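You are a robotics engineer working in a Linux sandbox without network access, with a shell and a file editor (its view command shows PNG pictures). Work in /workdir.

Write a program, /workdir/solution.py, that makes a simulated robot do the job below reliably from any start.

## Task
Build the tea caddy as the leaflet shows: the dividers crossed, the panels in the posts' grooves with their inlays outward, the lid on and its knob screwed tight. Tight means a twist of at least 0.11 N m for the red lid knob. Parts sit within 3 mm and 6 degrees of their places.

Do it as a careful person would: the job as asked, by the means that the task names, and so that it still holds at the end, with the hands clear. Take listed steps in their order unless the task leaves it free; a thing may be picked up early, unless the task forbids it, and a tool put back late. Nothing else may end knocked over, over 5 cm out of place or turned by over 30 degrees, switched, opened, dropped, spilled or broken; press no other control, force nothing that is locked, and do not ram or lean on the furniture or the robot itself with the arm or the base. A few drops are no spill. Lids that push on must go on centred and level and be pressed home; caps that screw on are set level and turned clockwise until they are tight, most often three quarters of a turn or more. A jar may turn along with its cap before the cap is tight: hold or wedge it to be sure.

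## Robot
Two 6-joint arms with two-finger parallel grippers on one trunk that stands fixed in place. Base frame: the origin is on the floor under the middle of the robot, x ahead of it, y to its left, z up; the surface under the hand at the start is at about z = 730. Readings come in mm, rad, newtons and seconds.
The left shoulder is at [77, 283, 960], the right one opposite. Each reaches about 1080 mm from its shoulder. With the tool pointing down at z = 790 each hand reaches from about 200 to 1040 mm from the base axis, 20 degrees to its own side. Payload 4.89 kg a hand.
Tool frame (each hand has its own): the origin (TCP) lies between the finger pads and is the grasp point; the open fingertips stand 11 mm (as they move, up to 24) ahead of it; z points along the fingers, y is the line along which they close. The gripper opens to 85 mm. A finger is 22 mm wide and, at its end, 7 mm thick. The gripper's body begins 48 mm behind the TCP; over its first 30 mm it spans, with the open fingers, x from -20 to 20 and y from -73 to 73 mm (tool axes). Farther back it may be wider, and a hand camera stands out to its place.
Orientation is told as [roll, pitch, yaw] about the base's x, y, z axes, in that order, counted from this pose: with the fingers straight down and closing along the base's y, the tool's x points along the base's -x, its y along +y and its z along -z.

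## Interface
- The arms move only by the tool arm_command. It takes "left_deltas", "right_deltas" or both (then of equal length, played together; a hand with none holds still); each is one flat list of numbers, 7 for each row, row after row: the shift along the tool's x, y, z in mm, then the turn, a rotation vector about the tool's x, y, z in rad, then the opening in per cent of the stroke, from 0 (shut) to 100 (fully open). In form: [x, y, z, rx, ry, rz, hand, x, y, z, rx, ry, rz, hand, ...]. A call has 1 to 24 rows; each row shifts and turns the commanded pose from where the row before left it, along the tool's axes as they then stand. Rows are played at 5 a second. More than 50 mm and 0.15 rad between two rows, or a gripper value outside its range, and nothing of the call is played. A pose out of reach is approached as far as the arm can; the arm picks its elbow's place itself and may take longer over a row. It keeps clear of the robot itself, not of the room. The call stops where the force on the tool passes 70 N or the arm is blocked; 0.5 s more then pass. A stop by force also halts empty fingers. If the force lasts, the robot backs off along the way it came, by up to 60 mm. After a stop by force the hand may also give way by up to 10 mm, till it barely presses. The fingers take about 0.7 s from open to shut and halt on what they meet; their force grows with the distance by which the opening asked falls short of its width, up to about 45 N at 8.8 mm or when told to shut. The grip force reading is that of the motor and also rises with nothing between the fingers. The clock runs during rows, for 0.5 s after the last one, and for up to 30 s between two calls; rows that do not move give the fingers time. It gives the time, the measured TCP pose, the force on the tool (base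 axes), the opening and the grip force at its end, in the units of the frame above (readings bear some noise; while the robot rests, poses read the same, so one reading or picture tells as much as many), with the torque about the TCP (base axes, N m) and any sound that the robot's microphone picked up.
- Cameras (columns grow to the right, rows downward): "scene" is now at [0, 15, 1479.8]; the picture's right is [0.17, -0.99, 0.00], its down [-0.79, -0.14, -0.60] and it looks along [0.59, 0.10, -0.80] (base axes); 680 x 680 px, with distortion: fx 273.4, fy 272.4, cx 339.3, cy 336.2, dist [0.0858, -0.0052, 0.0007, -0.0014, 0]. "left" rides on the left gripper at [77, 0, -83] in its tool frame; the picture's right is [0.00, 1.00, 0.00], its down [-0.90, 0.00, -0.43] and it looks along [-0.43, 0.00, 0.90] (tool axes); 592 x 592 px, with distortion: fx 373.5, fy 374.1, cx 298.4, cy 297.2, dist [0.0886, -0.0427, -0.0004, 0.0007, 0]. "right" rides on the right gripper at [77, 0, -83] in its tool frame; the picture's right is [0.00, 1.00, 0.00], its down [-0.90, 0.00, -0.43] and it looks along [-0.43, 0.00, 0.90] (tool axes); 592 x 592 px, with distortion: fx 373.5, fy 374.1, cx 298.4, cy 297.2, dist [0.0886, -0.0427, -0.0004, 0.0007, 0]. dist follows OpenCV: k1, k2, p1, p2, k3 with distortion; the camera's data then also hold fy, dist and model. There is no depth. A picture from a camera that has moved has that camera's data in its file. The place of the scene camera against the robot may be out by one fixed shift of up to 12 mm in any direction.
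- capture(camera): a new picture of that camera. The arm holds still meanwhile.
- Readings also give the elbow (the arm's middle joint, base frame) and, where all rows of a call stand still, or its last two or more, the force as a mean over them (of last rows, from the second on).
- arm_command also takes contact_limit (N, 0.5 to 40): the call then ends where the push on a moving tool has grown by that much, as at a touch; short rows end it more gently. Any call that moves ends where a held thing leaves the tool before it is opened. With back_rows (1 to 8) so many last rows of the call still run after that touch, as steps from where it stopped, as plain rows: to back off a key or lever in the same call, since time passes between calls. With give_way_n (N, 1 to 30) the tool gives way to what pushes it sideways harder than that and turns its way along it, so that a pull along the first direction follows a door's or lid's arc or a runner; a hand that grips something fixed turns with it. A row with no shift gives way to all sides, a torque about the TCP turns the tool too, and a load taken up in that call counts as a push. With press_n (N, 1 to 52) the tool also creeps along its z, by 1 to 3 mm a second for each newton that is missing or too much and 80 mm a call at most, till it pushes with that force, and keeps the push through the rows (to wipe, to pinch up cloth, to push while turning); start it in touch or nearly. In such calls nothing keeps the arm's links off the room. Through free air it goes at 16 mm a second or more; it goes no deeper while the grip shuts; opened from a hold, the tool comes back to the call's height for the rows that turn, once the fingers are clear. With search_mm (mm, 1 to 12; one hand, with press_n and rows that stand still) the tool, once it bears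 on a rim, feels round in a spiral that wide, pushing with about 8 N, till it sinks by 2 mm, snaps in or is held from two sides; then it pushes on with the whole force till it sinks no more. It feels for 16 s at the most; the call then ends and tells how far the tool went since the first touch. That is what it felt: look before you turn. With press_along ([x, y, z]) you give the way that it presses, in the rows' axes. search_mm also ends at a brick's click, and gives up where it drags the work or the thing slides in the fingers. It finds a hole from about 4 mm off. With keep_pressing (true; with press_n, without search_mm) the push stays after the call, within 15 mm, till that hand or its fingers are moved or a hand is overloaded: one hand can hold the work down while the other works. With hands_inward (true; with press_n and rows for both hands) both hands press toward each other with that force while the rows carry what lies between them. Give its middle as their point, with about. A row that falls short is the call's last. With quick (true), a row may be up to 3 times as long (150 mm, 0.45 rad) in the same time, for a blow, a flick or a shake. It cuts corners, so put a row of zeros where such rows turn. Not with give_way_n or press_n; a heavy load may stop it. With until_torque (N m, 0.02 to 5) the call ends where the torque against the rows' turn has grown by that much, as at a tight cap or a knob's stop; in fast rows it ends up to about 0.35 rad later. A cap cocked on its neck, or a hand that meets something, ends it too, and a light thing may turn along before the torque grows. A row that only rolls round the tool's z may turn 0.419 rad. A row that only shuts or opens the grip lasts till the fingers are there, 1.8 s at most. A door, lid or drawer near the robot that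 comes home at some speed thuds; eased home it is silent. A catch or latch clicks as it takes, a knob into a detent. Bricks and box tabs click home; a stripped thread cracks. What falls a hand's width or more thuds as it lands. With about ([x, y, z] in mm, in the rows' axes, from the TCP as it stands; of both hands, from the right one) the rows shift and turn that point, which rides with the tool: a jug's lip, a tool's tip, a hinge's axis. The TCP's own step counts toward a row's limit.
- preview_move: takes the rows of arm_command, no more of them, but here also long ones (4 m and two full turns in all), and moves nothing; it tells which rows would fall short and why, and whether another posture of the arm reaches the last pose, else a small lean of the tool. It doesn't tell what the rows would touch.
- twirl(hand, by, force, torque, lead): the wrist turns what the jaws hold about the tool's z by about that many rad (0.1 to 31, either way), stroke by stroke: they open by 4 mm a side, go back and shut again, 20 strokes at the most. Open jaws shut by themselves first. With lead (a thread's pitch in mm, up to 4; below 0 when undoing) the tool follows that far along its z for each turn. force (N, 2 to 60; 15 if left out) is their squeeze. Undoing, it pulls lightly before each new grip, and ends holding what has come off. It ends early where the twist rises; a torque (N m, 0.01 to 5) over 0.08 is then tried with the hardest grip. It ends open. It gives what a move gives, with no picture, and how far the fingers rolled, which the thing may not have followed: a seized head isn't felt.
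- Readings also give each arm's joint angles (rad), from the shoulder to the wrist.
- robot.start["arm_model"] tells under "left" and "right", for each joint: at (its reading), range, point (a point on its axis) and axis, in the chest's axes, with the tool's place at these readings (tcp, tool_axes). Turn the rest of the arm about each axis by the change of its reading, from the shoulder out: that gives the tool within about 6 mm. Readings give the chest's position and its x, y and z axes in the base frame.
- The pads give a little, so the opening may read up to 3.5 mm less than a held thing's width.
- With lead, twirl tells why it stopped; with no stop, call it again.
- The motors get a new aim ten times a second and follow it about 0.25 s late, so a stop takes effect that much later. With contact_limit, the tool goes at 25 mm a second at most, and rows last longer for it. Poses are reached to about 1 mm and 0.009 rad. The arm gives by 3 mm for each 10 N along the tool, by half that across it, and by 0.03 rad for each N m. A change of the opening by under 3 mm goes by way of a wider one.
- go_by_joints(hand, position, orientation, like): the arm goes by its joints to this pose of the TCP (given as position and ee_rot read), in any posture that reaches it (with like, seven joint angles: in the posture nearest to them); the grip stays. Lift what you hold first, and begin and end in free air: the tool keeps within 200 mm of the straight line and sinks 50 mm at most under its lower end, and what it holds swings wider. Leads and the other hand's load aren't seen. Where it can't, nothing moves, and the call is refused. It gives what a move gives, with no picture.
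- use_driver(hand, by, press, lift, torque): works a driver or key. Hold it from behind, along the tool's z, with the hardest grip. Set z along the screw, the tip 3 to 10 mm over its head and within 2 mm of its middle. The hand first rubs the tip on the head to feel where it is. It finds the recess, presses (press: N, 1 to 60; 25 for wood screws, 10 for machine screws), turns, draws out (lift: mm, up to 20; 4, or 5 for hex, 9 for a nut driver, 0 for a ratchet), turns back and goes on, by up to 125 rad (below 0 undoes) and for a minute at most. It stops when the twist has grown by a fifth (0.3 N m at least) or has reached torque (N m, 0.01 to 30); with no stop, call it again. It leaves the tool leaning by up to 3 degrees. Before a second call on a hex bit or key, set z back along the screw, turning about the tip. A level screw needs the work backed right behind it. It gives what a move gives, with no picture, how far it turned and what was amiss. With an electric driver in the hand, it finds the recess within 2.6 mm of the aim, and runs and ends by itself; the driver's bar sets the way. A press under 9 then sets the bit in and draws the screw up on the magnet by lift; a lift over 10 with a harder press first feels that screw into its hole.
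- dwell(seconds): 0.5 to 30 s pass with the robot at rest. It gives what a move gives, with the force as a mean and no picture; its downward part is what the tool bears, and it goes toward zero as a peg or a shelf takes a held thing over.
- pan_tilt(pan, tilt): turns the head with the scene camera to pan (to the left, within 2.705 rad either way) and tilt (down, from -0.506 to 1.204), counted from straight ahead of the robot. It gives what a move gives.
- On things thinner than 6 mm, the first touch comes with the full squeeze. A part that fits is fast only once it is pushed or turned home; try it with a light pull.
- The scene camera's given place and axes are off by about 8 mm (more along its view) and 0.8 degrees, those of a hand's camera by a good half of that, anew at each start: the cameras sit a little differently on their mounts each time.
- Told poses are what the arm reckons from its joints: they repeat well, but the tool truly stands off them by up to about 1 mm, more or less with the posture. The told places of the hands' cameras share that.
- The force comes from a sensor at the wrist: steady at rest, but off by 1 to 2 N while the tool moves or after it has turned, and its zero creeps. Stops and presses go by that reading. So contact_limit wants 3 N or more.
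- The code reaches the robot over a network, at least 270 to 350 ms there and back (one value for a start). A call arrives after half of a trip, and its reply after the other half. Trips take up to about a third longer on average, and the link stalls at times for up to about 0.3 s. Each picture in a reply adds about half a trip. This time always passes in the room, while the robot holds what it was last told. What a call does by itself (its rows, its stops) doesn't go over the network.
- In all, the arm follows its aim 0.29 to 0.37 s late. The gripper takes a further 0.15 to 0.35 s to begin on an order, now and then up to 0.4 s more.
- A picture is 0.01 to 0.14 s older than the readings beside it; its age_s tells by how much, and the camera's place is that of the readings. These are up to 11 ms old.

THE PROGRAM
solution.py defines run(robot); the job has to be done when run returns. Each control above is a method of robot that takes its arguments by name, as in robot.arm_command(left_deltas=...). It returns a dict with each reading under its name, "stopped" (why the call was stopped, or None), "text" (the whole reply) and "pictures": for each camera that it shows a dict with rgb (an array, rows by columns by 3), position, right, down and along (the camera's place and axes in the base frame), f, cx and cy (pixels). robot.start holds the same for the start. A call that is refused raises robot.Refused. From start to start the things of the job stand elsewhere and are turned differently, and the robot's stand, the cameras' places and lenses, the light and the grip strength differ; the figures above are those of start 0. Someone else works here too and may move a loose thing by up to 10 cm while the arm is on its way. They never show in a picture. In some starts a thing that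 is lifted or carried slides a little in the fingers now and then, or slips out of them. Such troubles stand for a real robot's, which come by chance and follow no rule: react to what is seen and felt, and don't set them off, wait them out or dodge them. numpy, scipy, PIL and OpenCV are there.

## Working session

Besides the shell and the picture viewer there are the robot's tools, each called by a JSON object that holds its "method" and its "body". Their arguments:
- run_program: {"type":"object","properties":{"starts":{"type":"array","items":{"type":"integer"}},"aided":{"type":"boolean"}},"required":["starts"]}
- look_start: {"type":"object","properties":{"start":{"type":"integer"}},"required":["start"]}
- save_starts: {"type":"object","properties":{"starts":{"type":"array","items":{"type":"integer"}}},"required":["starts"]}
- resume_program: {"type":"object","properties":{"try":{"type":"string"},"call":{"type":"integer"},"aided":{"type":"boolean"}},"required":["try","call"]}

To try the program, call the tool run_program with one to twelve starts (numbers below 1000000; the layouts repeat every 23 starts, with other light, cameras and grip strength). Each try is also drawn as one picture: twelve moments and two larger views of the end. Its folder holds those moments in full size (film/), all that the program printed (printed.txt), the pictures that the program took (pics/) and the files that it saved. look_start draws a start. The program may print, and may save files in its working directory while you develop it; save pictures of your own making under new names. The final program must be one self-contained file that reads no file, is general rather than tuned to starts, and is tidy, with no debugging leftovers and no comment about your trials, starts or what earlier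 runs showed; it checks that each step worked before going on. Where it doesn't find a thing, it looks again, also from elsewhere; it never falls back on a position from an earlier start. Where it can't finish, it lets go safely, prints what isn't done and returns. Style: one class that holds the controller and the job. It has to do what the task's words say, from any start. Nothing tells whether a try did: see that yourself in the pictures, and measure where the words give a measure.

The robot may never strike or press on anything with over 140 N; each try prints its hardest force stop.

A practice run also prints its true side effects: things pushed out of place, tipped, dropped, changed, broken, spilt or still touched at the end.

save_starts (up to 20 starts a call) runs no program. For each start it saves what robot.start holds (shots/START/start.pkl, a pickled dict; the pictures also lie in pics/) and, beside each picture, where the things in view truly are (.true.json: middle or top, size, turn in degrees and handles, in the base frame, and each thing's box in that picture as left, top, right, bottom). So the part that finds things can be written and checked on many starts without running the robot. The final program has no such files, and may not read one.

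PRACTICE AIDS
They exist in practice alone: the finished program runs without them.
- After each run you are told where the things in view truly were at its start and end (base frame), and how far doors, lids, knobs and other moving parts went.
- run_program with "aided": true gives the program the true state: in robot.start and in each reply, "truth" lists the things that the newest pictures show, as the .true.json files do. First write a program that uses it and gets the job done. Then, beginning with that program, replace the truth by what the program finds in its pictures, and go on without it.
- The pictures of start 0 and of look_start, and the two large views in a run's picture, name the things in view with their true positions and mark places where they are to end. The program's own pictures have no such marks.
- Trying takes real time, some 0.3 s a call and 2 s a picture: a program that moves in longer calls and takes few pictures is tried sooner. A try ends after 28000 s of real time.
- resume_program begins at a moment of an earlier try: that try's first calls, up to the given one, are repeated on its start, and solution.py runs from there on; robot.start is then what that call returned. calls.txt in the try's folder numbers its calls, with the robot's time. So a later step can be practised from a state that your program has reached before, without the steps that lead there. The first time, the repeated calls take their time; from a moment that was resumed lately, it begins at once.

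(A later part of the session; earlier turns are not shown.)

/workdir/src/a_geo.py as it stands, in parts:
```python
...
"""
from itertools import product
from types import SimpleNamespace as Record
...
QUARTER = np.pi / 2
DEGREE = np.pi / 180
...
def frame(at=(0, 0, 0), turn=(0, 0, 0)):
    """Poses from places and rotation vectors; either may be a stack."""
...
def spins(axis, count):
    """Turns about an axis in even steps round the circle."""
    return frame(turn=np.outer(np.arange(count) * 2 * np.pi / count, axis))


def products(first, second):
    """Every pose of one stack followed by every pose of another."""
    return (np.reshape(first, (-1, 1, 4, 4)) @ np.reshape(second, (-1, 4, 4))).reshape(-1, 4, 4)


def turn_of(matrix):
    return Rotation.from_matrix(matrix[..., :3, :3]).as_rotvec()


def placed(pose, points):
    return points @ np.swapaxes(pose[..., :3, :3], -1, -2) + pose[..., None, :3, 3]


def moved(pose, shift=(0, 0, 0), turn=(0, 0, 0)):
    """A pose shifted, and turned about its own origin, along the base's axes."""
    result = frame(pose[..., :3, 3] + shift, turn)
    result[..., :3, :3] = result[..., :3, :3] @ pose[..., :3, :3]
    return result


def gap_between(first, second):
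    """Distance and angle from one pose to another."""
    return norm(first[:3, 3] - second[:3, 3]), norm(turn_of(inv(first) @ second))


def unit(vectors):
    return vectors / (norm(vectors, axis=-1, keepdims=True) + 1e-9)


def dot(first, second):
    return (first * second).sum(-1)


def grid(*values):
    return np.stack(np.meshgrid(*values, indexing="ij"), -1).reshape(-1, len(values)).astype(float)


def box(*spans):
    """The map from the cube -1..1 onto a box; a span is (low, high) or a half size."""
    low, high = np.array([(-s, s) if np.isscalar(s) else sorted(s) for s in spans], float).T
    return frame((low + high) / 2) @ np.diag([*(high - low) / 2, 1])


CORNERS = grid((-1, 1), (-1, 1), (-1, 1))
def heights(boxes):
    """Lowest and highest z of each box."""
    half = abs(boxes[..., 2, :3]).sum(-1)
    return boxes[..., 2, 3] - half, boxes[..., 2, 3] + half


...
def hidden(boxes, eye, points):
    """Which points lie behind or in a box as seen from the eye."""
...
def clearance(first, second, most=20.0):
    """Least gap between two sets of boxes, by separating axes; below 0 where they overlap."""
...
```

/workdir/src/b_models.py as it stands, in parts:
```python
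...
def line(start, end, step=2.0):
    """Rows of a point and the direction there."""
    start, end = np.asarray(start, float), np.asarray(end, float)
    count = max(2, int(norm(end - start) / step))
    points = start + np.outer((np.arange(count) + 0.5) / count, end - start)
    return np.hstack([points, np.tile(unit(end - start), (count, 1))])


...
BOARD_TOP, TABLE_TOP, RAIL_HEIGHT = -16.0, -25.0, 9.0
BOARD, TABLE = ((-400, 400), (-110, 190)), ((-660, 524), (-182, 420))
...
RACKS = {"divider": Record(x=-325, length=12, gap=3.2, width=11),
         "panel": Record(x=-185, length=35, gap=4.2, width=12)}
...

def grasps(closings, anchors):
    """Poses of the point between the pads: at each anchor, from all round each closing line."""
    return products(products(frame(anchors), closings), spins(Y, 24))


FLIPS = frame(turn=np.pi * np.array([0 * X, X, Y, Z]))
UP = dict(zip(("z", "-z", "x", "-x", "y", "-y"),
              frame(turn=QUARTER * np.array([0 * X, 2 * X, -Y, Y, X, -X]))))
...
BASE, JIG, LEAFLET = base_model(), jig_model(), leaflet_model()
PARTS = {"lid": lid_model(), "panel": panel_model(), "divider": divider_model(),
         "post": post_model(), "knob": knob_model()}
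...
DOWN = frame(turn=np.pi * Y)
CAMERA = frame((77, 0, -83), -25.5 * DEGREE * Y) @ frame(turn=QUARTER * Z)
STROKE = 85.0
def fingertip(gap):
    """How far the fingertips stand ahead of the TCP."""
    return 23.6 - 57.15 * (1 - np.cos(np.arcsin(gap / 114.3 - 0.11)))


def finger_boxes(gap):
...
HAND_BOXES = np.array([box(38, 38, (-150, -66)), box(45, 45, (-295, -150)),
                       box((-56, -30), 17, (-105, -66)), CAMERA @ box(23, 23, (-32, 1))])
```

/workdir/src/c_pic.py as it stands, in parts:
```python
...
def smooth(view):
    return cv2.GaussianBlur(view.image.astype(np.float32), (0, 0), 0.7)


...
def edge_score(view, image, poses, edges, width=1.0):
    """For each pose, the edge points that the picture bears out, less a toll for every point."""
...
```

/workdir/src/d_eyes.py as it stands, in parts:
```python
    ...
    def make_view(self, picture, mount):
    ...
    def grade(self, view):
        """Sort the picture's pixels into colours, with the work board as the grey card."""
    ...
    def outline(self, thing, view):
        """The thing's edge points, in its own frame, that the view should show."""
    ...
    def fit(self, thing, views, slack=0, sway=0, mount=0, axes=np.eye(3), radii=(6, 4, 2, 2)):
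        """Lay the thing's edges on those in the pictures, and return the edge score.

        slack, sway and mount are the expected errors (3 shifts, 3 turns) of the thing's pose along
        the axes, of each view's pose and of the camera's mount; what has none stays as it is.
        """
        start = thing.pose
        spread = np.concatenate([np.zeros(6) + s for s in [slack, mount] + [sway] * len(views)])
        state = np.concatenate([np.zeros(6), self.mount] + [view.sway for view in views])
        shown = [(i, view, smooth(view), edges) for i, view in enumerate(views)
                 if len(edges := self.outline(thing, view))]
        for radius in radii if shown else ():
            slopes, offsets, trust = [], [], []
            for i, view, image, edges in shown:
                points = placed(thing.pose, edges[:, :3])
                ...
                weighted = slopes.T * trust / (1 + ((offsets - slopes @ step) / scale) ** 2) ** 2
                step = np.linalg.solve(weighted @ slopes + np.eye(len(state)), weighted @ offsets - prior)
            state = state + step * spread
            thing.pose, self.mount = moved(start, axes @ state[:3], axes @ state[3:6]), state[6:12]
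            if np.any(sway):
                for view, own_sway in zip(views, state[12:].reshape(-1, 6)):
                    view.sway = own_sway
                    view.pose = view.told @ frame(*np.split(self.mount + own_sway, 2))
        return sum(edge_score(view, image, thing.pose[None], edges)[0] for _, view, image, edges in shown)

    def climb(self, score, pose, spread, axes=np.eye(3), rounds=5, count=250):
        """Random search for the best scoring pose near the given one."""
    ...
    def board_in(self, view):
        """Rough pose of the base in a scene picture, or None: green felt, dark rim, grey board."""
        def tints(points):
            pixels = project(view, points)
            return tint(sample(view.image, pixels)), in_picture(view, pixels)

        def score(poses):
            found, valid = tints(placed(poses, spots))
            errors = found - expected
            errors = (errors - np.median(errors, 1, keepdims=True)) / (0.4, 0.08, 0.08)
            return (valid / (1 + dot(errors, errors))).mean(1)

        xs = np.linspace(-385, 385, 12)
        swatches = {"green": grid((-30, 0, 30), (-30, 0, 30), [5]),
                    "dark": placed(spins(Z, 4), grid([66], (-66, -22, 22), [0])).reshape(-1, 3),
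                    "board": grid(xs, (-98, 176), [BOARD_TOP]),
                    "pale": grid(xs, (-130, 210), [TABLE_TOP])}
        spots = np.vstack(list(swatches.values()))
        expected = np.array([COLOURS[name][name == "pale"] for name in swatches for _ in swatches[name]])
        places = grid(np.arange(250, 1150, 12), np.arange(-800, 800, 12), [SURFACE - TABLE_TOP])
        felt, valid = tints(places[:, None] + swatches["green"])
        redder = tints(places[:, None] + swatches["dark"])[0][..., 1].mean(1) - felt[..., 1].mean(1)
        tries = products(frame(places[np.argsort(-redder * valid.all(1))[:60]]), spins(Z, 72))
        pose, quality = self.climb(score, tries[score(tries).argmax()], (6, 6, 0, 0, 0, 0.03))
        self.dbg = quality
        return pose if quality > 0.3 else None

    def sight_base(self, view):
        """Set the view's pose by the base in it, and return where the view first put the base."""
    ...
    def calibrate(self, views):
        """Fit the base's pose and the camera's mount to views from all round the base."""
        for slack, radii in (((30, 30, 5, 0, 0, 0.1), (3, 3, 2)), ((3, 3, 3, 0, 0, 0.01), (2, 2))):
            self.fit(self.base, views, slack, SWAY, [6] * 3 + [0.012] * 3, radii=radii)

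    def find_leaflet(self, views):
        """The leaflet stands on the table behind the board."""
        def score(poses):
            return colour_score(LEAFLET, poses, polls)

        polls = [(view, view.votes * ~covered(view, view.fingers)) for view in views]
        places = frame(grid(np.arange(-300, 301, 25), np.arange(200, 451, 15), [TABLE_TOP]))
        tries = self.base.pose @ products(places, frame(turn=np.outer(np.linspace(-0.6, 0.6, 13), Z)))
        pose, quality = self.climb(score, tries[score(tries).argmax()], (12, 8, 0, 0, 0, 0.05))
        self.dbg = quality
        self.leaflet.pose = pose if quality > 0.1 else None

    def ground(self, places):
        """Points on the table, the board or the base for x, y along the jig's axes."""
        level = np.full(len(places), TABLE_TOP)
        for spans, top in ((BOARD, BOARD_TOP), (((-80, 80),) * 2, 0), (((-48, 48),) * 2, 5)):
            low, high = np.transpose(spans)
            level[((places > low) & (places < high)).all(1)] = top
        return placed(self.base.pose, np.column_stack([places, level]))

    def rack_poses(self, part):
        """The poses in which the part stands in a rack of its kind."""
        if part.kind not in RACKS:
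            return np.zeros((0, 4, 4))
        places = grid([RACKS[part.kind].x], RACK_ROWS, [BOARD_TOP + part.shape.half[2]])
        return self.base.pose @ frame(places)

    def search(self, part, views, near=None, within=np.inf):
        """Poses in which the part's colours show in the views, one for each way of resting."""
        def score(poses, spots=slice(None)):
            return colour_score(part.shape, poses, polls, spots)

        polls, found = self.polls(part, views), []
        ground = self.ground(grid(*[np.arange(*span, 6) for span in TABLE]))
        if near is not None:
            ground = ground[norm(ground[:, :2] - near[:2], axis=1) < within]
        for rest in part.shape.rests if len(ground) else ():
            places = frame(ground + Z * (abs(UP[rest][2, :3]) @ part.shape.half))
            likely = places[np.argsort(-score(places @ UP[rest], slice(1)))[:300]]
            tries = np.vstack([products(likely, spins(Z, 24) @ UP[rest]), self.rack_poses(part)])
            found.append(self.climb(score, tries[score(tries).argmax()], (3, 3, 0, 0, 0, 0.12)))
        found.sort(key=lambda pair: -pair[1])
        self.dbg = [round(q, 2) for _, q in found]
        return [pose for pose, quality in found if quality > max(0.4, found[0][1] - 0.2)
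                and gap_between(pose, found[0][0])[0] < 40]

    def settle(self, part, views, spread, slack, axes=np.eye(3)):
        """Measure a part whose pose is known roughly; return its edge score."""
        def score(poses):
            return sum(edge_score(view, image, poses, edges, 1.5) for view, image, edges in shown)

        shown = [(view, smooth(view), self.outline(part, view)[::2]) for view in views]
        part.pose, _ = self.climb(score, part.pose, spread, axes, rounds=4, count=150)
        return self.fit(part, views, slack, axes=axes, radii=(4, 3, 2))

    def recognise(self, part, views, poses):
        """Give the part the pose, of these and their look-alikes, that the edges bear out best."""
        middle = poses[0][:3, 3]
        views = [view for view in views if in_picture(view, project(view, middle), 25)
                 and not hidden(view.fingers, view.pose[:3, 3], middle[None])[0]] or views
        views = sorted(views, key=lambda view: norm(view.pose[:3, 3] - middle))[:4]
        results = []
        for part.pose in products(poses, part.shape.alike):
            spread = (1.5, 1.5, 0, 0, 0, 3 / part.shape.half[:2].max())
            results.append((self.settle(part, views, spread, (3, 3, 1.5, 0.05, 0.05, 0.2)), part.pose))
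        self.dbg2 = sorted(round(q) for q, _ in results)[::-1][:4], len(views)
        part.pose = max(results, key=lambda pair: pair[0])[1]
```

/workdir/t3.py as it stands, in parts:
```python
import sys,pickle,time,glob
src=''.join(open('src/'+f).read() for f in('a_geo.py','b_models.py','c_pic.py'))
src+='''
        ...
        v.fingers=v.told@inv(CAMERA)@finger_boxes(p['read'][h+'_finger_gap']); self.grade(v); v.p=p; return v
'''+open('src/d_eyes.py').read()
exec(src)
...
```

View /workdir/runs/011_start7/film.png

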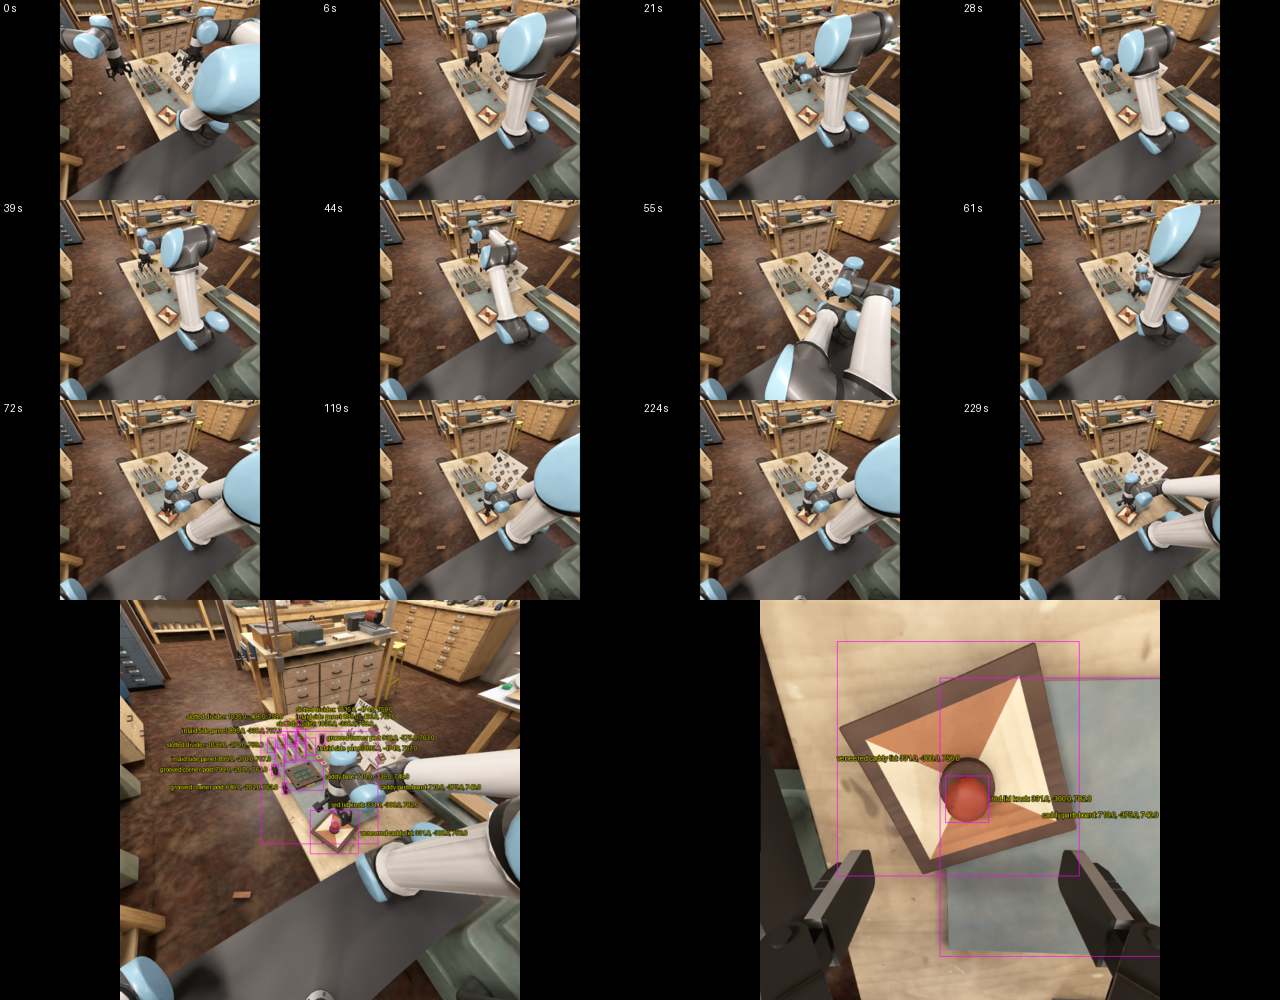

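```bash
cd /workdir/src; python3 - <<'E'
s=open('b_models.py').read()
s=s.replace('''def grasps(closings, anchors):
    """Poses of the point between the pads: at each anchor, from all round each closing line."""
    return products(products(frame(anchors), closings), spins(Y, 24))


''','')
s+='''def arm_at(tools, side):
    """The places of the arm's joints for TCP poses, and whether it can take them."""
    shoulder = np.array([60, 420 * side, 960.0])
    fingers, thumb = tools[..., :3, 2], tools[..., :3, 0]
    wrist = tools[..., :3, 3] - 242 * fingers
    out = wrist - shoulder
    radius = np.maximum(norm(out[..., :2], axis=-1), 135)
    heading = np.arctan2(out[..., 1], out[..., 0]) + side * np.arcsin(134 / radius)
    ahead = np.stack([np.cos(heading), np.sin(heading), 0 * heading], -1)
    across = np.cross(Z, ahead)
    link = np.cross(fingers, across)
    knuckle = wrist - 100 * unit(link)
    cuff = knuckle + 134 * side * across
    reach = norm(cuff - shoulder, axis=-1)
    rise = (np.arctan2(cuff[..., 2] - shoulder[2], dot(cuff - shoulder, ahead))
            + np.arccos(np.clip((425 ** 2 - 392 ** 2 + reach ** 2) / (850 * reach), -1, 1)))
    elbow = shoulder + 425 * (np.cos(rise)[..., None] * ahead + np.sin(rise)[..., None] * Z)
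    roll = np.arctan2(dot(np.cross(link, thumb), fingers), -dot(link, thumb))
    able = ((reach < 808) & (reach > 160) & (radius > 260) & (rise < QUARTER + 0.55)
            & (abs(roll) < 167 * DEGREE) & (norm(link, axis=-1) > 0.4))
    return Record(joints=(wrist, knuckle, cuff, elbow), heading=heading, roll=roll, reach=reach, able=able)


def link_boxes(tool, side):
    """Boxes round the wrist and the forearm."""
    joints, boxes = arm_at(tool, side).joints, []
    for start, end in zip(joints, joints[1:]):
        way = unit(end - start)
        swing = np.cross(X, way)
        turn = unit(swing) * np.arctan2(norm(swing), way[0])
        boxes.append(frame(start, turn) @ box((-50, norm(end - start) + 50), 50, 50))
    return np.array(boxes)


def lean_of(tools):
    return np.arccos(np.clip(-tools[..., 2, 2], -1, 1))


def tool_line(start, end, side):
    """Poses in row-sized steps from start to end, the wrist rolling the way that it can."""
    def flat(tool):
        tilt = unit(np.cross(-Z, tool[:3, 2])) * lean_of(tool)
        arm = arm_at(tool, side)
        yaw, near = turn_of(frame(turn=-tilt) @ tool @ DOWN)[2], arm.heading + arm.roll
        return np.array([*tool[:3, 3], *tilt[:2], near + (yaw - near + np.pi) % (2 * np.pi) - np.pi])

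    a, b = flat(start), flat(end)
    count = int(max(norm((b - a)[:3]) / 42, norm((b - a)[3:]) / 0.125)) + 1
    steps = np.linspace(a, b, count + 1)[1:]
    return frame(steps[:, :3], steps[:, 3:] * (1, 1, 0)) @ frame(turn=steps[:, 5:] * Z) @ DOWN


def grips(width, closings, anchors, final=(), bite=8.0, angles=spins(Y, 24)):
    """Grasps of one width: the TCP in the part's frame, from all round each closing line.

    The anchor lies between the pads, bite mm behind the fingertips. Only the anchors named in
    final serve to fit the part; all of them serve to move it or to turn it over.
    """
    around = products(closings, angles) @ frame((bite - fingertip(width)) * Z)
    return [Record(pose=frame(anchor) @ pose, width=width, final=index in final, anchor=np.array(anchor))
            for index, anchor in enumerate(anchors) for pose in around]


def plate_grips(half):
    edge = grid((0, -15, 15, -30, 30, -45, 45), [0], (half[2] - 9, 9 - half[2]))
    return (grips(2 * half[1], spins(Z, 2), edge, final=(0, 1))
            + grips(2 * half[2], UP["y"] @ spins(Z, 2), grid((0, -38, 38), [0], [0]), bite=0))


GRIPS = {
    "divider": plate_grips(PARTS["divider"].half),
    "panel": plate_grips(PARTS["panel"].half),
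    "post": (grips(22, spins(Z, 4), grid([0], [0], (22, 5, -12)), final=[0], bite=10)
             + grips(66, UP["y"] @ spins(Z, 2), [(0, 0, 0)])),
    "lid": grips(44, spins(Z, 24), [(0, 0, 4)], final=[0], bite=3.5, angles=DOWN),
    "knob": grips(30, spins(Z, 24), [(0, 0, 4)], final=[0]),
}


'''
open('b_models.py','w').write(s)

s=open('d_eyes.py').read()
s=s.replace("        self.dbg = quality\n","").replace("        self.dbg = [round(q, 2) for _, q in found]\n","").replace("        self.dbg2 = sorted(round(q) for q, _ in results)[::-1][:4], len(views)\n","")
s=s.replace("        self.leaflet.pose = pose if quality > 0.1 else None","        if quality > 0.4:\n            self.leaflet.pose = pose")
s=s.replace('''        return sum(edge_score(view, image, thing.pose[None], edges)[0] for _, view, image, edges in shown)''','''        score = sum(edge_score(view, image, thing.pose[None], edges)[0] for _, view, image, edges in shown)
        thing.seen = score > 5 + 0.08 * sum(len(edges) for *_, edges in shown)
        return score''')
s=s.replace("""of each view's pose and of the camera's mount; what has none stays as it is.
""","""of each view's pose and of the camera's mount; what has none stays as it is.
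        thing.seen then tells whether the pictures bear the thing out.
""")
a=s.index('    def ground'); b=s.index('    def rack_poses')
s=s[:a]+'''    def ground(self, step):
        """Points on the table, the board and the base where a part's middle may rest."""
        places, points = grid(*[np.arange(*span, step) for span in TABLE]), []
        for spans, top in ((((-48, 48),) * 2, 5), (((-80, 80),) * 2, 0), (BOARD, BOARD_TOP),
                           (TABLE, TABLE_TOP)):
            beyond = (abs(places - np.mean(spans, 1)) - np.ptp(spans, 1) / 2).max(1)
            points.append(np.insert(places[beyond < 7], 2, top, axis=1))
            places = places[beyond > 0]
        return placed(self.base.pose, np.vstack(points))

'''+s[b:]
s=s.replace("ground = self.ground(grid(*[np.arange(*span, 6) for span in TABLE]))","ground = self.ground(6)")
a=s.index('    def settle')
s=s[:a]+'''    def settle(self, part, views, spread, slack, axes=np.eye(3)):
        """Measure a part whose pose is known to about the spread; return its edge score."""
        def score(poses):
            return sum(edge_score(view, image, poses, edges, 1.5) for view, image, edges in shown)

        shown = [(view, smooth(view), self.outline(part, view)) for view in views]
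        part.pose, _ = self.climb(score, part.pose, spread, axes, rounds=4, count=200)
        return self.fit(part, views, slack, axes=axes, radii=(4, 3, 2))

    def track(self, part, view, spread, slack, axes=np.eye(3)):
        """Measure a part that should be where it is thought to be, but may have shifted."""
        start = part.pose
        score = self.fit(part, [view], slack, axes=axes, radii=(5, 3, 2))
        steady, part.pose = (part.pose, part.seen), start
        if self.settle(part, [view], spread, slack, axes) < score + 3 + 0.05 * abs(score):
            part.pose, part.seen = steady

    def recognise(self, part, views, poses):
        """Give the part the pose, of these and their look-alikes, that the edges bear out best."""
        part.pose, results = poses[0], []
        views = sorted(views, key=lambda view: -len(self.outline(part, view)))[:4]
        for part.pose in products(poses, part.shape.alike):
            spread = (1.5, 1.5, 0, 0, 0, 3 / part.shape.half[:2].max())
            score = self.settle(part, views, spread, (3, 3, 2, 0.06, 0.06, 0.2))
            results.append((score, part.pose, part.seen))
        _, part.pose, part.seen = max(results, key=lambda result: result[0])

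'''
open('d_eyes.py','w').write(s)
E
cat > d0_class.py <<'E'
# ---------------------------------------------------------------- the controller and the job

SURFACE = 730.0                                   # about the table's height
SWAY = (0.3, 0.3, 0.3, 0.001, 0.001, 0.001)       # error of a camera's told pose
TURN_STEP = 0.5 * DEGREE                          # the arm takes whole millimetres and half degrees
FINGER_PLAY = 7.0                                 # between an open finger and the part
TWIST = 0.17                                      # N m, to tighten the knob
HOPS = [(0, 0), (0, 0.5), (0, -0.5), (0.6, 0), (-0.6, 0), (0.6, 0.6), (-0.6, -0.6), (0.6, -0.6),
        (-0.6, 0.6), (0, 1.2), (0, -1.2), (1.3, 0), (-1.3, 0)]


class Mishap(Exception):
    """A step did not go as planned."""


class CaddyBuilder:
    def __init__(self, robot):
        self.robot, self.reading = robot, robot.start
        self.random = np.random.default_rng(0)
        self.side, self.opening, self.held = 1, STROKE, None
        self.mount, self.bias = np.zeros(6), np.zeros((2, 3))
        self.board_tint = np.array([4.85, -0.02, -0.07])
        self.base = Record(shape=BASE, pose=None)
        self.leaflet = Record(shape=LEAFLET, pose=None)
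        self.parts = [Record(kind=kind, shape=shape, pose=None, step=None) for kind, shape in PARTS.items()
                      for _ in range(1 if kind in ("lid", "knob") else 4)]

    # ------------------------------------------------------------ moving

    @property
    def hand(self):
        return "left" if self.side > 0 else "right"

    @property
    def gap(self):
        return float(np.clip(self.reading[self.hand + "_finger_gap"], 0, STROKE))

    @property
    def told_tool(self):
        turn = Rotation.from_euler("xyz", self.reading[self.hand + "_ee_rot"]).as_rotvec()
        return frame(self.reading[self.hand + "_position"], turn) @ DOWN

    @property
    def tool(self):
        """The TCP's pose, set right by the last picture."""
        return moved(self.told_tool, *self.bias)

    def play(self, poses, **options):
        """Lead the TCP through the poses; return why the arm stopped short, or None."""
        steps = inv(np.array([self.tool, *poses[:-1]])) @ np.array(poses)
        rows = np.column_stack([steps[:, :3, 3], turn_of(steps),
                                np.full(len(steps), 100 * self.opening / STROKE)])
        for first in range(0, len(rows), 24):
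            deltas = {self.hand + "_deltas": rows[first:first + 24].ravel().tolist()}
            self.reading = self.robot.arm_command(**deltas, **options)
            if self.reading["stopped"]:
                break
        if self.held:
            self.held.pose = self.tool @ self.held.grip
            if self.gap < 0.6 * self.held.width:
                part, self.held = self.held, None
                raise Mishap(f"the {part.kind} slipped out of the fingers")
        return self.reading["stopped"]

    def glide(self, poses):
        """A move through free air."""
        stopped = self.play(poses)
        if stopped:
            raise Mishap(stopped)

    def grip(self, opening):
        self.opening = float(np.clip(opening, 0, STROKE))
        self.play([self.tool])

    def rise(self, height):
        count = int(height // 30) + 1
        self.glide(moved(self.tool, np.outer(np.ceil(np.arange(1, count + 1) * height / count), Z)))

    def lower(self, steps, limit):
        """Go down by these steps, in whole millimetres; return whether something was touched."""
        return bool(self.play(moved(self.tool, -np.outer(np.cumsum(steps), Z)), contact_limit=limit))

    def load(self):
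        """The boxes of the hand and of what it holds, in the tool's frame."""
        held = [self.held.grip @ self.held.shape.boxes] if self.held else []
        return np.vstack([finger_boxes(self.gap), finger_boxes(self.opening), HAND_BOXES, *held])

    def lifted(self, tools):
        """The poses, raised where need be so that hand and load pass over every part."""
        tops = heights(self.solids(self.leaflet, self.held))[1]
        ceiling = max(tops.max(), self.base.pose[2, 3] + 55) + 18
        lowest = heights(tools[..., None, :, :] @ self.load())[0].min(-1)
        return moved(tools, np.maximum(ceiling - lowest, 0)[..., None] * Z)

    def passable(self, tools):
        leaflet, load = self.leaflet.pose @ LEAFLET.boxes, self.load()
        return all(clearance(np.vstack([tool @ load, link_boxes(tool, self.side)]), leaflet) > 4
                   for tool in tools)

    def travel(self, goal):
        """Go up, then over everything to above the goal, round the leaflet if need be."""
        start, end = self.lifted(self.tool), self.lifted(goal)
        if start[2, 3] > self.tool[2, 3] + 3:
            self.rise(start[2, 3] - self.tool[2, 3])
        middle = tool_line(start, end, self.side)
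        middle = middle[len(middle) // 2]
        detours = [[moved(middle, self.base.pose[:3, :3] @ (0, -aside, up))]
                   for aside, up in ((60, 0), (130, 0), (130, 120), (220, 120))]
        for detour in [[]] + detours:
            stations = [self.tool, *detour, end]
            path = self.lifted(np.vstack([tool_line(a, b, self.side)
                                          for a, b in zip(stations, stations[1:])]))
            if self.passable(path[:-1]):
                ahead = [self.tool, *path]
                return self.glide(np.vstack([tool_line(a, b, self.side) for a, b in zip(ahead, path)]))
        raise Mishap("there is no free way past the leaflet")

    def park(self):
        """Lift the hand and draw it back to its own side."""
        self.opening = STROKE
        high = moved(self.tool, Z * max(0, 1080 - self.tool[2, 3]))
        rest = frame((450, 420 * self.side, 1080)) @ DOWN
        self.glide([*tool_line(self.tool, high, self.side), *tool_line(high, rest, self.side)])

E
cat > e_look.py <<'E'
    # ------------------------------------------------------------ looking

    def adopt(self, view):
        """Take the tool's pose from the view's."""
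        tool, told = view.pose @ inv(CAMERA @ frame(self.mount[:3], self.mount[3:])), self.told_tool
        self.bias = tool[:3, 3] - told[:3, 3], turn_of(tool @ inv(told))
        view.fingers = tool @ finger_boxes(self.gap)
        if self.held:
            self.held.pose = tool @ self.held.grip

    def look(self, by_base=False):
        """A picture from where the hand is; by_base makes the base in it the measure of all."""
        picture = self.robot.capture(camera=self.hand)["pictures"][self.hand]
        view = self.make_view(picture, self.mount)
        self.adopt(view)
        if by_base:
            self.fit(self.base, [view], sway=3 * np.array(SWAY), radii=(5, 3, 2))
            self.adopt(view)
        self.grade(view)
        return view

    def bearing(self, point):
        """The direction from the shoulder to a point."""
        return np.arctan2(point[1] - 420 * self.side, point[0] - 60)

    def look_at(self, point, distance, bearing, dip, subject=None, by_base=False):
        """A picture of a point, from as near to the wanted direction as the arm can get."""
        changes = grid(np.arange(-120, 121, 12) * DEGREE, np.arange(-24, 33, 8) * DEGREE, (1, 0.8, 1.25))
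        changes = changes[np.argsort(abs(changes - (0, 0, 1)) @ (1, 1.5, 1.5))]
        tools = (frame(point, np.outer(bearing + changes[:, 0], Z))
                 @ frame(turn=np.outer(dip + changes[:, 1] - QUARTER, Y)) @ DOWN
                 @ frame(np.outer(-distance * changes[:, 2], Z), QUARTER * Z) @ inv(CAMERA))
        self.opening, solids = STROKE, self.solids(subject, self.base)
        tools = self.lifted(tools)
        arm = arm_at(tools, self.side)
        for tool in tools[arm.able & (arm.reach < 795) & (abs(arm.roll) < 2.6) & (lean_of(tools) < 0.9)]:
            blocked = subject and hidden(solids, (tool @ CAMERA)[:3, 3], point[None] + 10 * Z)[0]
            if not blocked and self.passable([tool]):
                self.travel(tool)
                return self.look(by_base)
        raise Mishap("no viewpoint is in reach")

    def find_board(self):
        """Find the base with the head camera, choose the arm for the job and park the other."""
        picture = self.robot.start["pictures"]["scene"]
        for pan in (0.0, 0.6, -0.6, None):
            self.base.pose = self.board_in(self.make_view(picture, np.zeros(6)))
            if self.base.pose is not None:
                break
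            if pan is None:
                raise Mishap("the work board was not found")
            for self.side in (1, -1):
                self.park()
            self.reading = self.robot.pan_tilt(pan=pan, tilt=0.9)
            picture = self.robot.capture(camera="scene")["pictures"]["scene"]
        self.side = -1 if self.base.pose[1, 3] > 0 else 1
        self.park()
        self.side = -self.side
        # Until the leaflet is found it may stand anywhere behind the board.
        self.leaflet.pose = self.base.pose @ frame((0, 240, TABLE_TOP)) @ np.diag([1.6, 1, 1, 1])

    def circle_base(self):
        """Views from all round the base, which fix its pose and the camera's mount."""
        views = []
        for turn, dip, distance in ((0, 65, 300), (-90, 82, 240), (-90, 48, 240), (0, 45, 240),
                                    (90, 48, 240), (90, 82, 240)):
            middle = self.base.pose[:3, 3]
            view = self.look_at(middle, distance, self.bearing(middle) + turn * DEGREE, dip * DEGREE)
            seen = self.sight_base(view)
            if seen is not None and not views:
                self.base.pose = frame([*seen[:2, 3], middle[2]], turn_of(seen) * Z)
                seen = self.sight_base(view)
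            if seen is not None:
                views.append(view)
        if len(views) < 4:
            raise Mishap("the hand camera does not show the base")
        self.calibrate(views)
        return views

    def sweep(self, turn=0):
        """Views of the whole table: where each aims and which way it looks, in the jig's frame."""
        aims = ((400, -50, 125), (210, -80, 125), (-20, -110, 115), (-255, -50, 115), (-255, 100, 130),
                (-220, 210, 170), (-20, 230, 150), (190, 210, 170), (400, 180, 160))
        yaw = turn_of(self.base.pose)[2]
        return [self.look_at(placed(self.base.pose, np.array([[x, y, 0]]))[0], 330,
                             yaw + (bearing + turn) * DEGREE, 55 * DEGREE) for x, y, bearing in aims]

    def take_stock(self, views):
        """Find every part that is not built in yet."""
        self.find_leaflet(views)
        loose = [part for part in self.parts if not part.step]
        for part in loose:
            part.pose = None
        for part in loose:
            poses = self.search(part, views)
            if poses:
                self.recognise(part, views, poses)
                if not part.seen:
                    part.pose = None

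    def find(self, part):
        """Look closely at a part from two sides, and farther round if it is not where it was."""
        known = part.pose
        place = known[:3, 3]
        for distance, within in ((190, 120), (300, 250), (190, 120)):
            views = [self.look_at(place, distance, self.bearing(place) + turn * DEGREE, 52 * DEGREE, part)
                     for turn in (-45, 45)]
            poses = self.search(part, views, place, within)
            if poses:
                self.recognise(part, views, poses)
            if poses and part.seen:
                if norm(part.pose[:2, 3] - place[:2]) < 50 and distance < 200:
                    return
                known, place = part.pose, part.pose[:3, 3]
            elif distance > 200:
                break
            part.pose = known
        part.pose = None
        raise Mishap(f"the {part.kind} is not where it was")

E
cat > f_plan.py <<'E'
    # ------------------------------------------------------------ planning

    def strain(self, tools):
        """How awkward the TCP poses are; infinite where the arm or the grasp won't do."""
        low, high = arm_at(tools, self.side), arm_at(moved(tools, 100 * Z), self.side)
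        able = low.able & high.able & (lean_of(tools) < 50 * DEGREE) & (abs(tools[..., 2, 1]) < 0.35)
        cost = (4 * lean_of(tools) + 0.2 * abs(low.roll) + 3 * np.maximum(abs(low.roll) - 2.6, 0)
                + 0.03 * np.maximum(high.reach - 785, 0))
        return np.where(able, cost, np.inf)

    def has_room(self, part, pose, grasp, width, margin):
        """Whether the hand, open and shut, is clear of everything with the part at this pose."""
        tool, solids = pose @ grasp, self.solids(part)
        spread, shut = tool @ finger_boxes(min(width + 2 * FINGER_PLAY, STROKE)), tool @ finger_boxes(width)
        hand, own = tool @ HAND_BOXES, pose @ part.shape.boxes
        floor, others, fingers = solids[:2], solids[2:], np.vstack([spread, shut])
        return (clearance(fingers, others, 5) > margin
                and clearance(fingers, floor, 2) > 1 and clearance(np.vstack([spread, hand]), own, 2) > 1
                and clearance(np.vstack([hand, link_boxes(tool, self.side)]), solids) > 2 + 2 * margin)

    def holds(self, part, pose, final):
        """Grasps of the part at this pose, with their widths and costs."""
        options = [grip for grip in GRIPS[part.kind] if grip.final or not final]
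        tools = pose @ np.array([grip.pose for grip in options])
        level = (lean_of(tools) < (10 if final else 50) * DEGREE) & (abs(tools[:, 2, 1]) < 0.35)
        options, tools = [grip for grip, keep in zip(options, level) if keep], tools[level]
        if not options:
            return tools, np.zeros(0), np.zeros(0)
        tips = heights(tools[:, None] @ np.array([finger_boxes(grip.width)[0] for grip in options])[:, None])
        lift = np.maximum(heights(pose @ part.shape.boxes)[0].min() + 1.7 - tips[0][:, 0], 0)
        tools = moved(tools, np.outer(lift, Z))
        anchors = np.array([grip.anchor for grip in options]) @ pose[:3, :3].T
        widths = np.array([grip.width for grip in options], float)
        costs = (self.strain(tools) + norm(anchors[:, :2], axis=1) / 20 - anchors[:, 2] / 30
                 + widths / 40 + lift / 10)
        return inv(pose) @ tools, widths, costs

    def moves(self, part, pose, targets, final, margin):
        """Ways to take the part from this pose to the targets, one for each target, best first."""
        grasps, widths, costs = self.holds(part, pose, final)
        usable = np.argsort(costs)[:min(np.isfinite(costs).sum(), 150)]
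        if not len(usable) or not len(targets):
            return
        tools = targets @ grasps[usable, None]
        total = costs[usable, None] + self.strain(tools)
        if final:
            total[lean_of(tools) > 10 * DEGREE] = np.inf
        free, served = {}, set()
        for flat in np.argsort(total, axis=None)[:min(np.isfinite(total).sum(), 3000)]:
            row, target = divmod(flat, len(targets))
            grasp, width = grasps[usable[row]], widths[usable[row]]
            if row not in free:
                free[row] = self.has_room(part, pose, grasp, width, margin)
            if free[row] and target not in served and self.has_room(part, targets[target], grasp, width, margin):
                served.add(target)
                yield Record(part=part, grasp=grasp, width=width, target=targets[target], index=target,
                             final=final, cost=total[row, target])

    def rests(self, part):
        """Poses in which the part can be put down for a while, on the roomiest places in reach."""
        half, solids = part.shape.half, self.solids(part)
        places = self.ground(20)
        local = placed(inv(self.base.pose), places)
        beyond = (abs(local[:, :2] - np.mean(BOARD, 1)) - np.ptp(BOARD, 1) / 2).max(1)
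        edge = (np.ptp(TABLE, 1) / 2 - abs(local[:, :2] - np.mean(TABLE, 1))).min(1)
        size = norm(half[:2])
        places = places[(abs(beyond) > size + 15) & (edge > size + 70) & (local[:, 2] < 0)]
        room = np.array([clearance(frame(place)[None] @ box(1, 1, (1, 70)), solids[2:], 130)
                         for place in places])
        worth = room - 0.15 * abs(arm_at(frame(places + 60 * Z) @ DOWN, self.side).reach - 560)
        worth[room < size + 12] = -np.inf
        spots = []
        while len(spots) < 3 and np.isfinite(worth.max()):
            spots.append(places[worth.argmax()])
            worth[norm(places - spots[-1], axis=1) < 90] = -np.inf
        ups = {"divider": ("z", "-z", "y", "-y"), "panel": ("z", "-z", "y", "-y"),
               "post": ("z", "x", "-x", "y", "-y"), "knob": ("z", "x"), "lid": ("z",)}[part.kind]
        poses = [frame(spot + Z * (abs(UP[up][2, :3]) @ half)) @ spins(Z, 24) @ UP[up]
                 for spot in spots for up in ups]
        for rack in self.rack_poses(part):
            on_end = rack @ frame(Z * (half[0] - half[2])) @ products(spins(Z, 2), [UP["x"], UP["-x"]])
            if clearance(on_end[0] @ part.shape.boxes, solids[len(JIG.boxes):]) > 10:
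                poses.append(on_end)
        return np.vstack(poses) if poses else np.zeros((0, 4, 4))

    def plan(self, parts, goals):
        """The first move of the shortest chain of moves that takes one of the parts to a goal."""
        def turnovers(part, poses):
            """The least number of rests that the part needs to come to stand as at the goal."""
            upright = np.max(poses[..., 2, :3] @ goals[:, 2, :3].T, -1)
            flat = (part.kind in RACKS) & (abs(poses[..., 2, 1]) > 0.7)
            return np.where(flat, 2, np.round(1 - upright))

        def first_move(part, pose, depth, margin):
            if turnovers(part, pose) > depth:
                return None
            if not depth:
                return next(self.moves(part, pose, goals, True, margin), None)
            if id(part) not in rests:
                rests[id(part)] = self.rests(part)
            targets = rests[id(part)][turnovers(part, rests[id(part)]) < depth]
            for move in islice(self.moves(part, pose, targets, False, margin), 40 // depth):
                if first_move(part, move.target, depth - 1, margin):
                    return move
            return None

        rests = {}
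        for depth, margin in product(range(4), (4, 1.5)):
            found = [move for part in parts if (move := first_move(part, part.pose, depth, margin))]
            if found:
                return min(found, key=lambda move: move.cost)
        raise Mishap(f"no way was found to grasp the {parts[0].kind}")

E
cat > g_job.py <<'E'
    # ------------------------------------------------------------ handling

    def measure_held(self, by_base):
        """See how the held part lies between the fingers."""
        part, view = self.held, self.look(by_base)
        spin = 0.04 if part.kind == "lid" else 0.004
        self.track(part, view, (3, 0.3, 3, 0.003, 0.05, spin), (1.5, 0.6, 1.5, 0.005, 0.02, spin),
                   self.tool[:3, :3])
        part.grip = inv(self.tool) @ part.pose
        return view

    def pick(self, move):
        """Look at the part once more from above, then grasp it."""
        part, self.opening = move.part, STROKE
        self.travel(part.pose @ move.grasp)
        expected = part.pose
        self.track(part, self.look(), (3, 3, 0, 0, 0, 0.04), (2, 2, 0.5, 0.01, 0.01, 0.04))
        if not part.seen or gap_between(part.pose, expected)[0] > 6:
            part.pose = expected
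            raise Mishap(f"the {part.kind} has moved")
        target = part.pose @ move.grasp
        self.opening = min(move.width + 2 * FINGER_PLAY, STROKE)
        above = moved(target, Z * round(self.tool[2, 3] - target[2, 3]))
        self.glide([*tool_line(self.tool, above, self.side)] + [above] * 4)
        self.approach(target)
        self.grip(0)
        if not -3.5 < self.gap - move.width < 2.5:
            self.grip(move.width + 2 * FINGER_PLAY)
            raise Mishap(f"the fingers missed the {part.kind}")
        part.width, part.grip, part.step, self.held = move.width, inv(move.grasp), None, part
        part.grip[[0, 2], 3] = (inv(self.tool) @ part.pose)[[0, 2], 3]

    def approach(self, target):
        """Bring the open fingers down round a part, feeling for anything in their way."""
        depth = round(self.tool[2, 3] - target[2, 3])
        count = max(depth // 5, 1)
        shifts = np.round(np.outer(np.arange(1, count + 1) / count, -depth * Z)
                          + (target[:3, 3] - self.tool[:3, 3]) * (1, 1, 0))
        if self.play(moved(self.tool, shifts), contact_limit=7) and self.tool[2, 3] > target[2, 3] + 3:
            raise Mishap("the fingers met something on the way down")

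    def height_over(self, goal):
        """How far the held part's lowest point is above the goal's."""
        boxes = self.held.shape.boxes
        return heights(self.held.pose @ boxes)[0].min() - heights(goal @ boxes)[0].min()

    def align(self, goal, height, tries=3):
        """Put the held part's lower end over the goal, trading half degrees against millimetres."""
        part, aim = self.held, moved(goal, height * Z)
        keys = CORNERS * np.minimum(part.shape.half, (50, 50, np.inf))
        keys = keys[np.argsort(keys @ goal[2, :3])[:4]]
        for _ in range(tries):
            turns = np.round(turn_of(aim @ inv(part.pose)) / TURN_STEP) + grid(*[(-1, 0, 1)] * 3)
            turns = np.vstack([np.zeros(3), turns * TURN_STEP])
            poses = moved(self.tool, turn=turns) @ part.grip
            errors = placed(aim, keys) - placed(poses, keys)
            shifts = np.round(errors.mean(1))
            shifts[0] = 0
            left = (errors - shifts[:, None]) * (1, 1, 0.15)
            costs = np.sqrt(dot(left, left).mean(1)) + 10 * norm(turn_of(aim @ inv(poses)), axis=1)
            costs[0] -= 0.1
            best = costs.argmin()
            if best == 0:
                break
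            self.glide(tool_line(self.tool, moved(self.tool, shifts[best], turns[best]), self.side))

    def sink(self, goal, height, limit):
        """Go down to a height over the goal, slowly at both ends; return whether it was stopped."""
        depth = round(self.height_over(goal) - height)
        fast = max(depth - 8, 0) // 3
        steps = [1] * min(depth, 6) + [3] * fast + [1] * (depth - 6 - 3 * fast)
        return bool(steps) and self.lower(steps, limit)

    def enter(self, goal, gate, below, by_base):
        """Take the held part past a narrow opening, gate mm over the goal, and on to the next."""
        for count, hop in enumerate(HOPS):
            self.align(moved(goal, goal[:3, :2] @ hop), gate + 2.5)
            if not self.sink(goal, below, 4) or self.height_over(goal) < gate - 2.5:
                return
            self.rise(3)
            if count % 3 == 0:
                self.measure_held(by_base)
        raise Mishap(f"the {self.held.kind} does not go in")

    def set_down(self, goal, gates, by_base, lead_in=lambda view, goal: goal):
        """Carry the held part to the goal, through the gates, until it bears on its seat."""
        part = self.held
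        distance, angle = gap_between(part.pose, goal)
        if distance < 8 and angle < 0.3 and abs(self.height_over(goal)) < 2:
            gates = ()
            self.rise(2)
            self.measure_held(by_base)
            self.align(goal, 2)
        else:
            self.travel(goal @ inv(part.grip))
            self.measure_held(by_base)
            self.align(goal, self.height_over(goal), tries=1)
            depth = round(self.height_over(goal) - max(gates, default=0) - 5)
            if self.lower([5] * (depth // 5) + [depth % 5], 7):
                raise Mishap(f"the {part.kind} met something on the way down")
            first = lead_in(self.measure_held(by_base), goal)
            if not gates:
                self.align(goal, 3, tries=2)
        for gate, below in zip(gates, [*gates[1:], 0]):
            self.enter(first if below else goal, gate, below + 2.5 if below else -3, by_base)
        for limit in (5, 8, 12):
            if self.height_over(goal) > 1.2 or limit == 5:
                self.sink(goal, -4, limit)
        if abs(self.height_over(goal)) > 2.5:
            raise Mishap(f"the {part.kind} does not reach its seat")

    def release(self):
        part, self.held = self.held, None
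        self.grip(part.width + 2 * FINGER_PLAY)
        self.rise(max(self.lifted(self.tool)[2, 3] - self.tool[2, 3], 1))
        self.grip(STROKE)

    def recover(self):
        """After a mishap, put down what is held and get the hand up."""
        if self.held:
            part = self.held
            self.rise(max(self.lifted(self.tool)[2, 3] - self.tool[2, 3], 1))
            rests, grasp = self.rests(part), inv(part.grip)
            costs = self.strain(rests @ grasp)
            for rest in rests[np.argsort(costs)[:np.isfinite(costs).sum()]]:
                if self.has_room(part, rest, grasp, part.width, 1.5):
                    self.set_down(rest, self.rest_gates(part, rest), False)
                    self.release()
                    return
            raise Mishap(f"there is no place to put the {part.kind} down")
        self.opening = max(self.opening, self.gap)
        self.rise(max(self.lifted(self.tool)[2, 3] - self.tool[2, 3], 1))

    @staticmethod
    def rest_gates(part, rest):
        return (RAIL_HEIGHT,) if part.kind in RACKS and abs(rest[2, 0]) > 0.7 else ()

    # ------------------------------------------------------------ the job

    def steps(self):
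        """The leaflet's steps: each part's poses on the base and the heights of its openings."""
        def step(name, kind, place, turn, alike, gates):
            goals = self.base.pose @ frame(turn=turn * QUARTER * Z) @ frame(place) @ alike
            return Record(name=name, kind=kind, goals=goals, gates=gates, crossing=len(gates) == 3)

        return ([step("a lower divider", "divider", (0, 19, 20), turn, 1, 0) for turn in ()]
                + [step("a lower divider", "divider", (0, 19, 20), turn, FLIPS[[0, 3]], (5,))
                   for turn in (0, 2)]
                + [step("an upper divider", "divider", (0, 19, 20), turn, FLIPS[1:3], (40, 20, 5))
                   for turn in (1, 3)]
                + [step("a post", "post", (-60, -60, 23), turn, FLIPS[:1], (10,)) for turn in range(4)]
                + [step("a panel", "panel", (0, -60, 28), turn, FLIPS[[0, 2]], (56,))
                   for turn in (2, 0, 1, 3)]
                + [step("the lid", "lid", (0, 0, 66.75), 0, FLIPS[[0, 3]], (7,)),
                   step("the knob", "knob", (0, 0, 91.25), 0, spins(Z, 24), ())])

    def across_slots(self, view, goal):
        """Where an upper divider must start, to meet the slots of the lower ones as they stand."""
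        ends = []
        for part in self.parts:
            if part.kind == "divider" and part.step and not part.step.crossing:
                self.fit(part, [view], (0.5, 0.1, 0.1, 0.003, 0.002, 0.002), axes=part.pose[:3, :3],
                         radii=(4, 2, 2))
                slots = placed(inv(goal) @ part.pose, np.array([(-19, 0, 0), (19, 0, 0)]))
                ends.append(slots[abs(slots[:, 1]).argmin(), :2])
        (x0, y0), (x1, y1) = ends
        return goal @ frame((0, (y0 + y1) / 2, 0), Z * 0.6 * (y1 - y0) / (x1 - x0))

    def sits(self, part, goal):
        distance, angle = gap_between(part.pose, goal)
        limit = 1.2 if part.kind == "divider" else 2.0
        return part.seen and distance < limit and angle < 3.5 * DEGREE

    def check(self, part, goal):
        """See that the part sits at its goal; if that is in doubt, look again from the side."""
        part.pose = goal
        self.track(part, self.look(by_base=True), (2, 2, 1, 0.02, 0.02, 0.05), (1, 1, 0.4, 0.01, 0.01, 0.03))
        if not self.sits(part, goal):
            place, part.pose = goal[:3, 3], goal
            views = [self.look_at(place, 200, self.bearing(place) + turn * DEGREE, 55 * DEGREE, by_base=True)
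                     for turn in (-45, 45)]
            self.settle(part, views, (2, 2, 2, 0.04, 0.04, 0.08), (2, 2, 2, 0.05, 0.05, 0.1))
        if not self.sits(part, goal):
            raise Mishap(f"the {part.kind} does not sit right")

    def screw_on(self, move):
        """Set the held knob on the lid's stud and turn it until it is tight."""
        knob, lid = move.part, self.parts[0]
        seat = moved(move.target, placed(lid.pose, np.array([[0, 0, 24.5]]))[0] - move.target[:3, 3])
        self.set_down(moved(seat, 4 * Z), (4,), True, self.over_stud)
        self.held, upright = None, self.tool
        for _ in range(5):
            self.reading = self.robot.twirl(hand=self.hand, by=9, force=20, torque=TWIST, lead=1.0)
            self.opening = self.gap
            if "torque" in (self.reading["stopped"] or ""):
                break
            tool = self.tool
            level = np.cross(tool[:3, 2], upright[:3, 2])
            self.glide([moved(tool, np.round(upright[:3, 3] - tool[:3, 3]) * (1, 1, 0), level)])
        else:
            raise Mishap("the knob does not get tight")
        self.rise(50)
        self.grip(STROKE)
        knob.pose = seat

    def over_stud(self, view, goal):
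        return goal

    def install(self, step):
        """Do one step of the leaflet, through as many moves and mishaps as it takes."""
        part, mishaps = None, 0
        while True:
            try:
                loose = [other for other in self.parts
                         if other.kind == step.kind and not other.step and other.pose is not None]
                if not loose or (part and part.pose is None):
                    self.take_stock(self.sweep(turn=25 * mishaps - 40))
                    part = None
                    loose = [other for other in self.parts
                             if other.kind == step.kind and not other.step and other.pose is not None]
                    if not loose:
                        raise Mishap(f"no {step.kind} was found")
                doubtful = part is not None or step.kind not in RACKS
                part = part or self.plan(loose, step.goals).part
                if doubtful:
                    self.find(part)
                move = self.plan([part], step.goals)
                self.pick(move)
                if not move.final:
                    self.set_down(move.target, self.rest_gates(part, move.target), False)
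                    self.release()
                    continue
                if step.kind == "knob":
                    self.screw_on(move)
                else:
                    extra = [self.across_slots] if step.crossing else []
                    self.set_down(move.target, step.gates, True, *extra)
                    self.release()
                    self.check(part, move.target)
                part.step = step
                return
            except Mishap as mishap:
                mishaps += 1
                print(f"{step.name}: {mishap}")
                self.recover()
                if mishaps > 4:
                    raise

    def build(self):
        self.find_board()
        views = self.circle_base()
        around = self.sweep()
        self.calibrate(views + around)
        self.take_stock(views + around)
        for step in self.steps():
            self.install(step)
        self.park()


def run(robot):
    CaddyBuilder(robot).build()
E
sed -i 's/^from itertools import product/from itertools import islice, product/' a_geo.py
python3 - <<'E'
s=open('g_job.py').read()
s=s.replace('''        return ([step("a lower divider", "divider", (0, 19, 20), turn, 1, 0) for turn in ()]
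                + [step("a lower''','''        return ([step("a lower''')
open('g_job.py','w').write(s)
E
cd ..; cat > mk.sh <<'E'
#!/bin/bash
cd /workdir/src; cat a_geo.py b_models.py c_pic.py d0_class.py d_eyes.py e_look.py f_plan.py g_job.py > ../core.py
cd ..; if [ "$1" = final ]; then cp core.py solution.py; else cat core.py src/z_dbg.py > solution.py; fi
E
chmod +x mk.sh; touch src/z_dbg.py; ./mk.sh; python3 -c "
import time;t=time.time();import core;print(time.time()-t,{k:len(v) for k,v in core.GRIPS.items()})"
```

```text
0.43816637992858887 {'divider': 816, 'panel': 816, 'post': 336, 'lid': 24, 'knob': 576}
```

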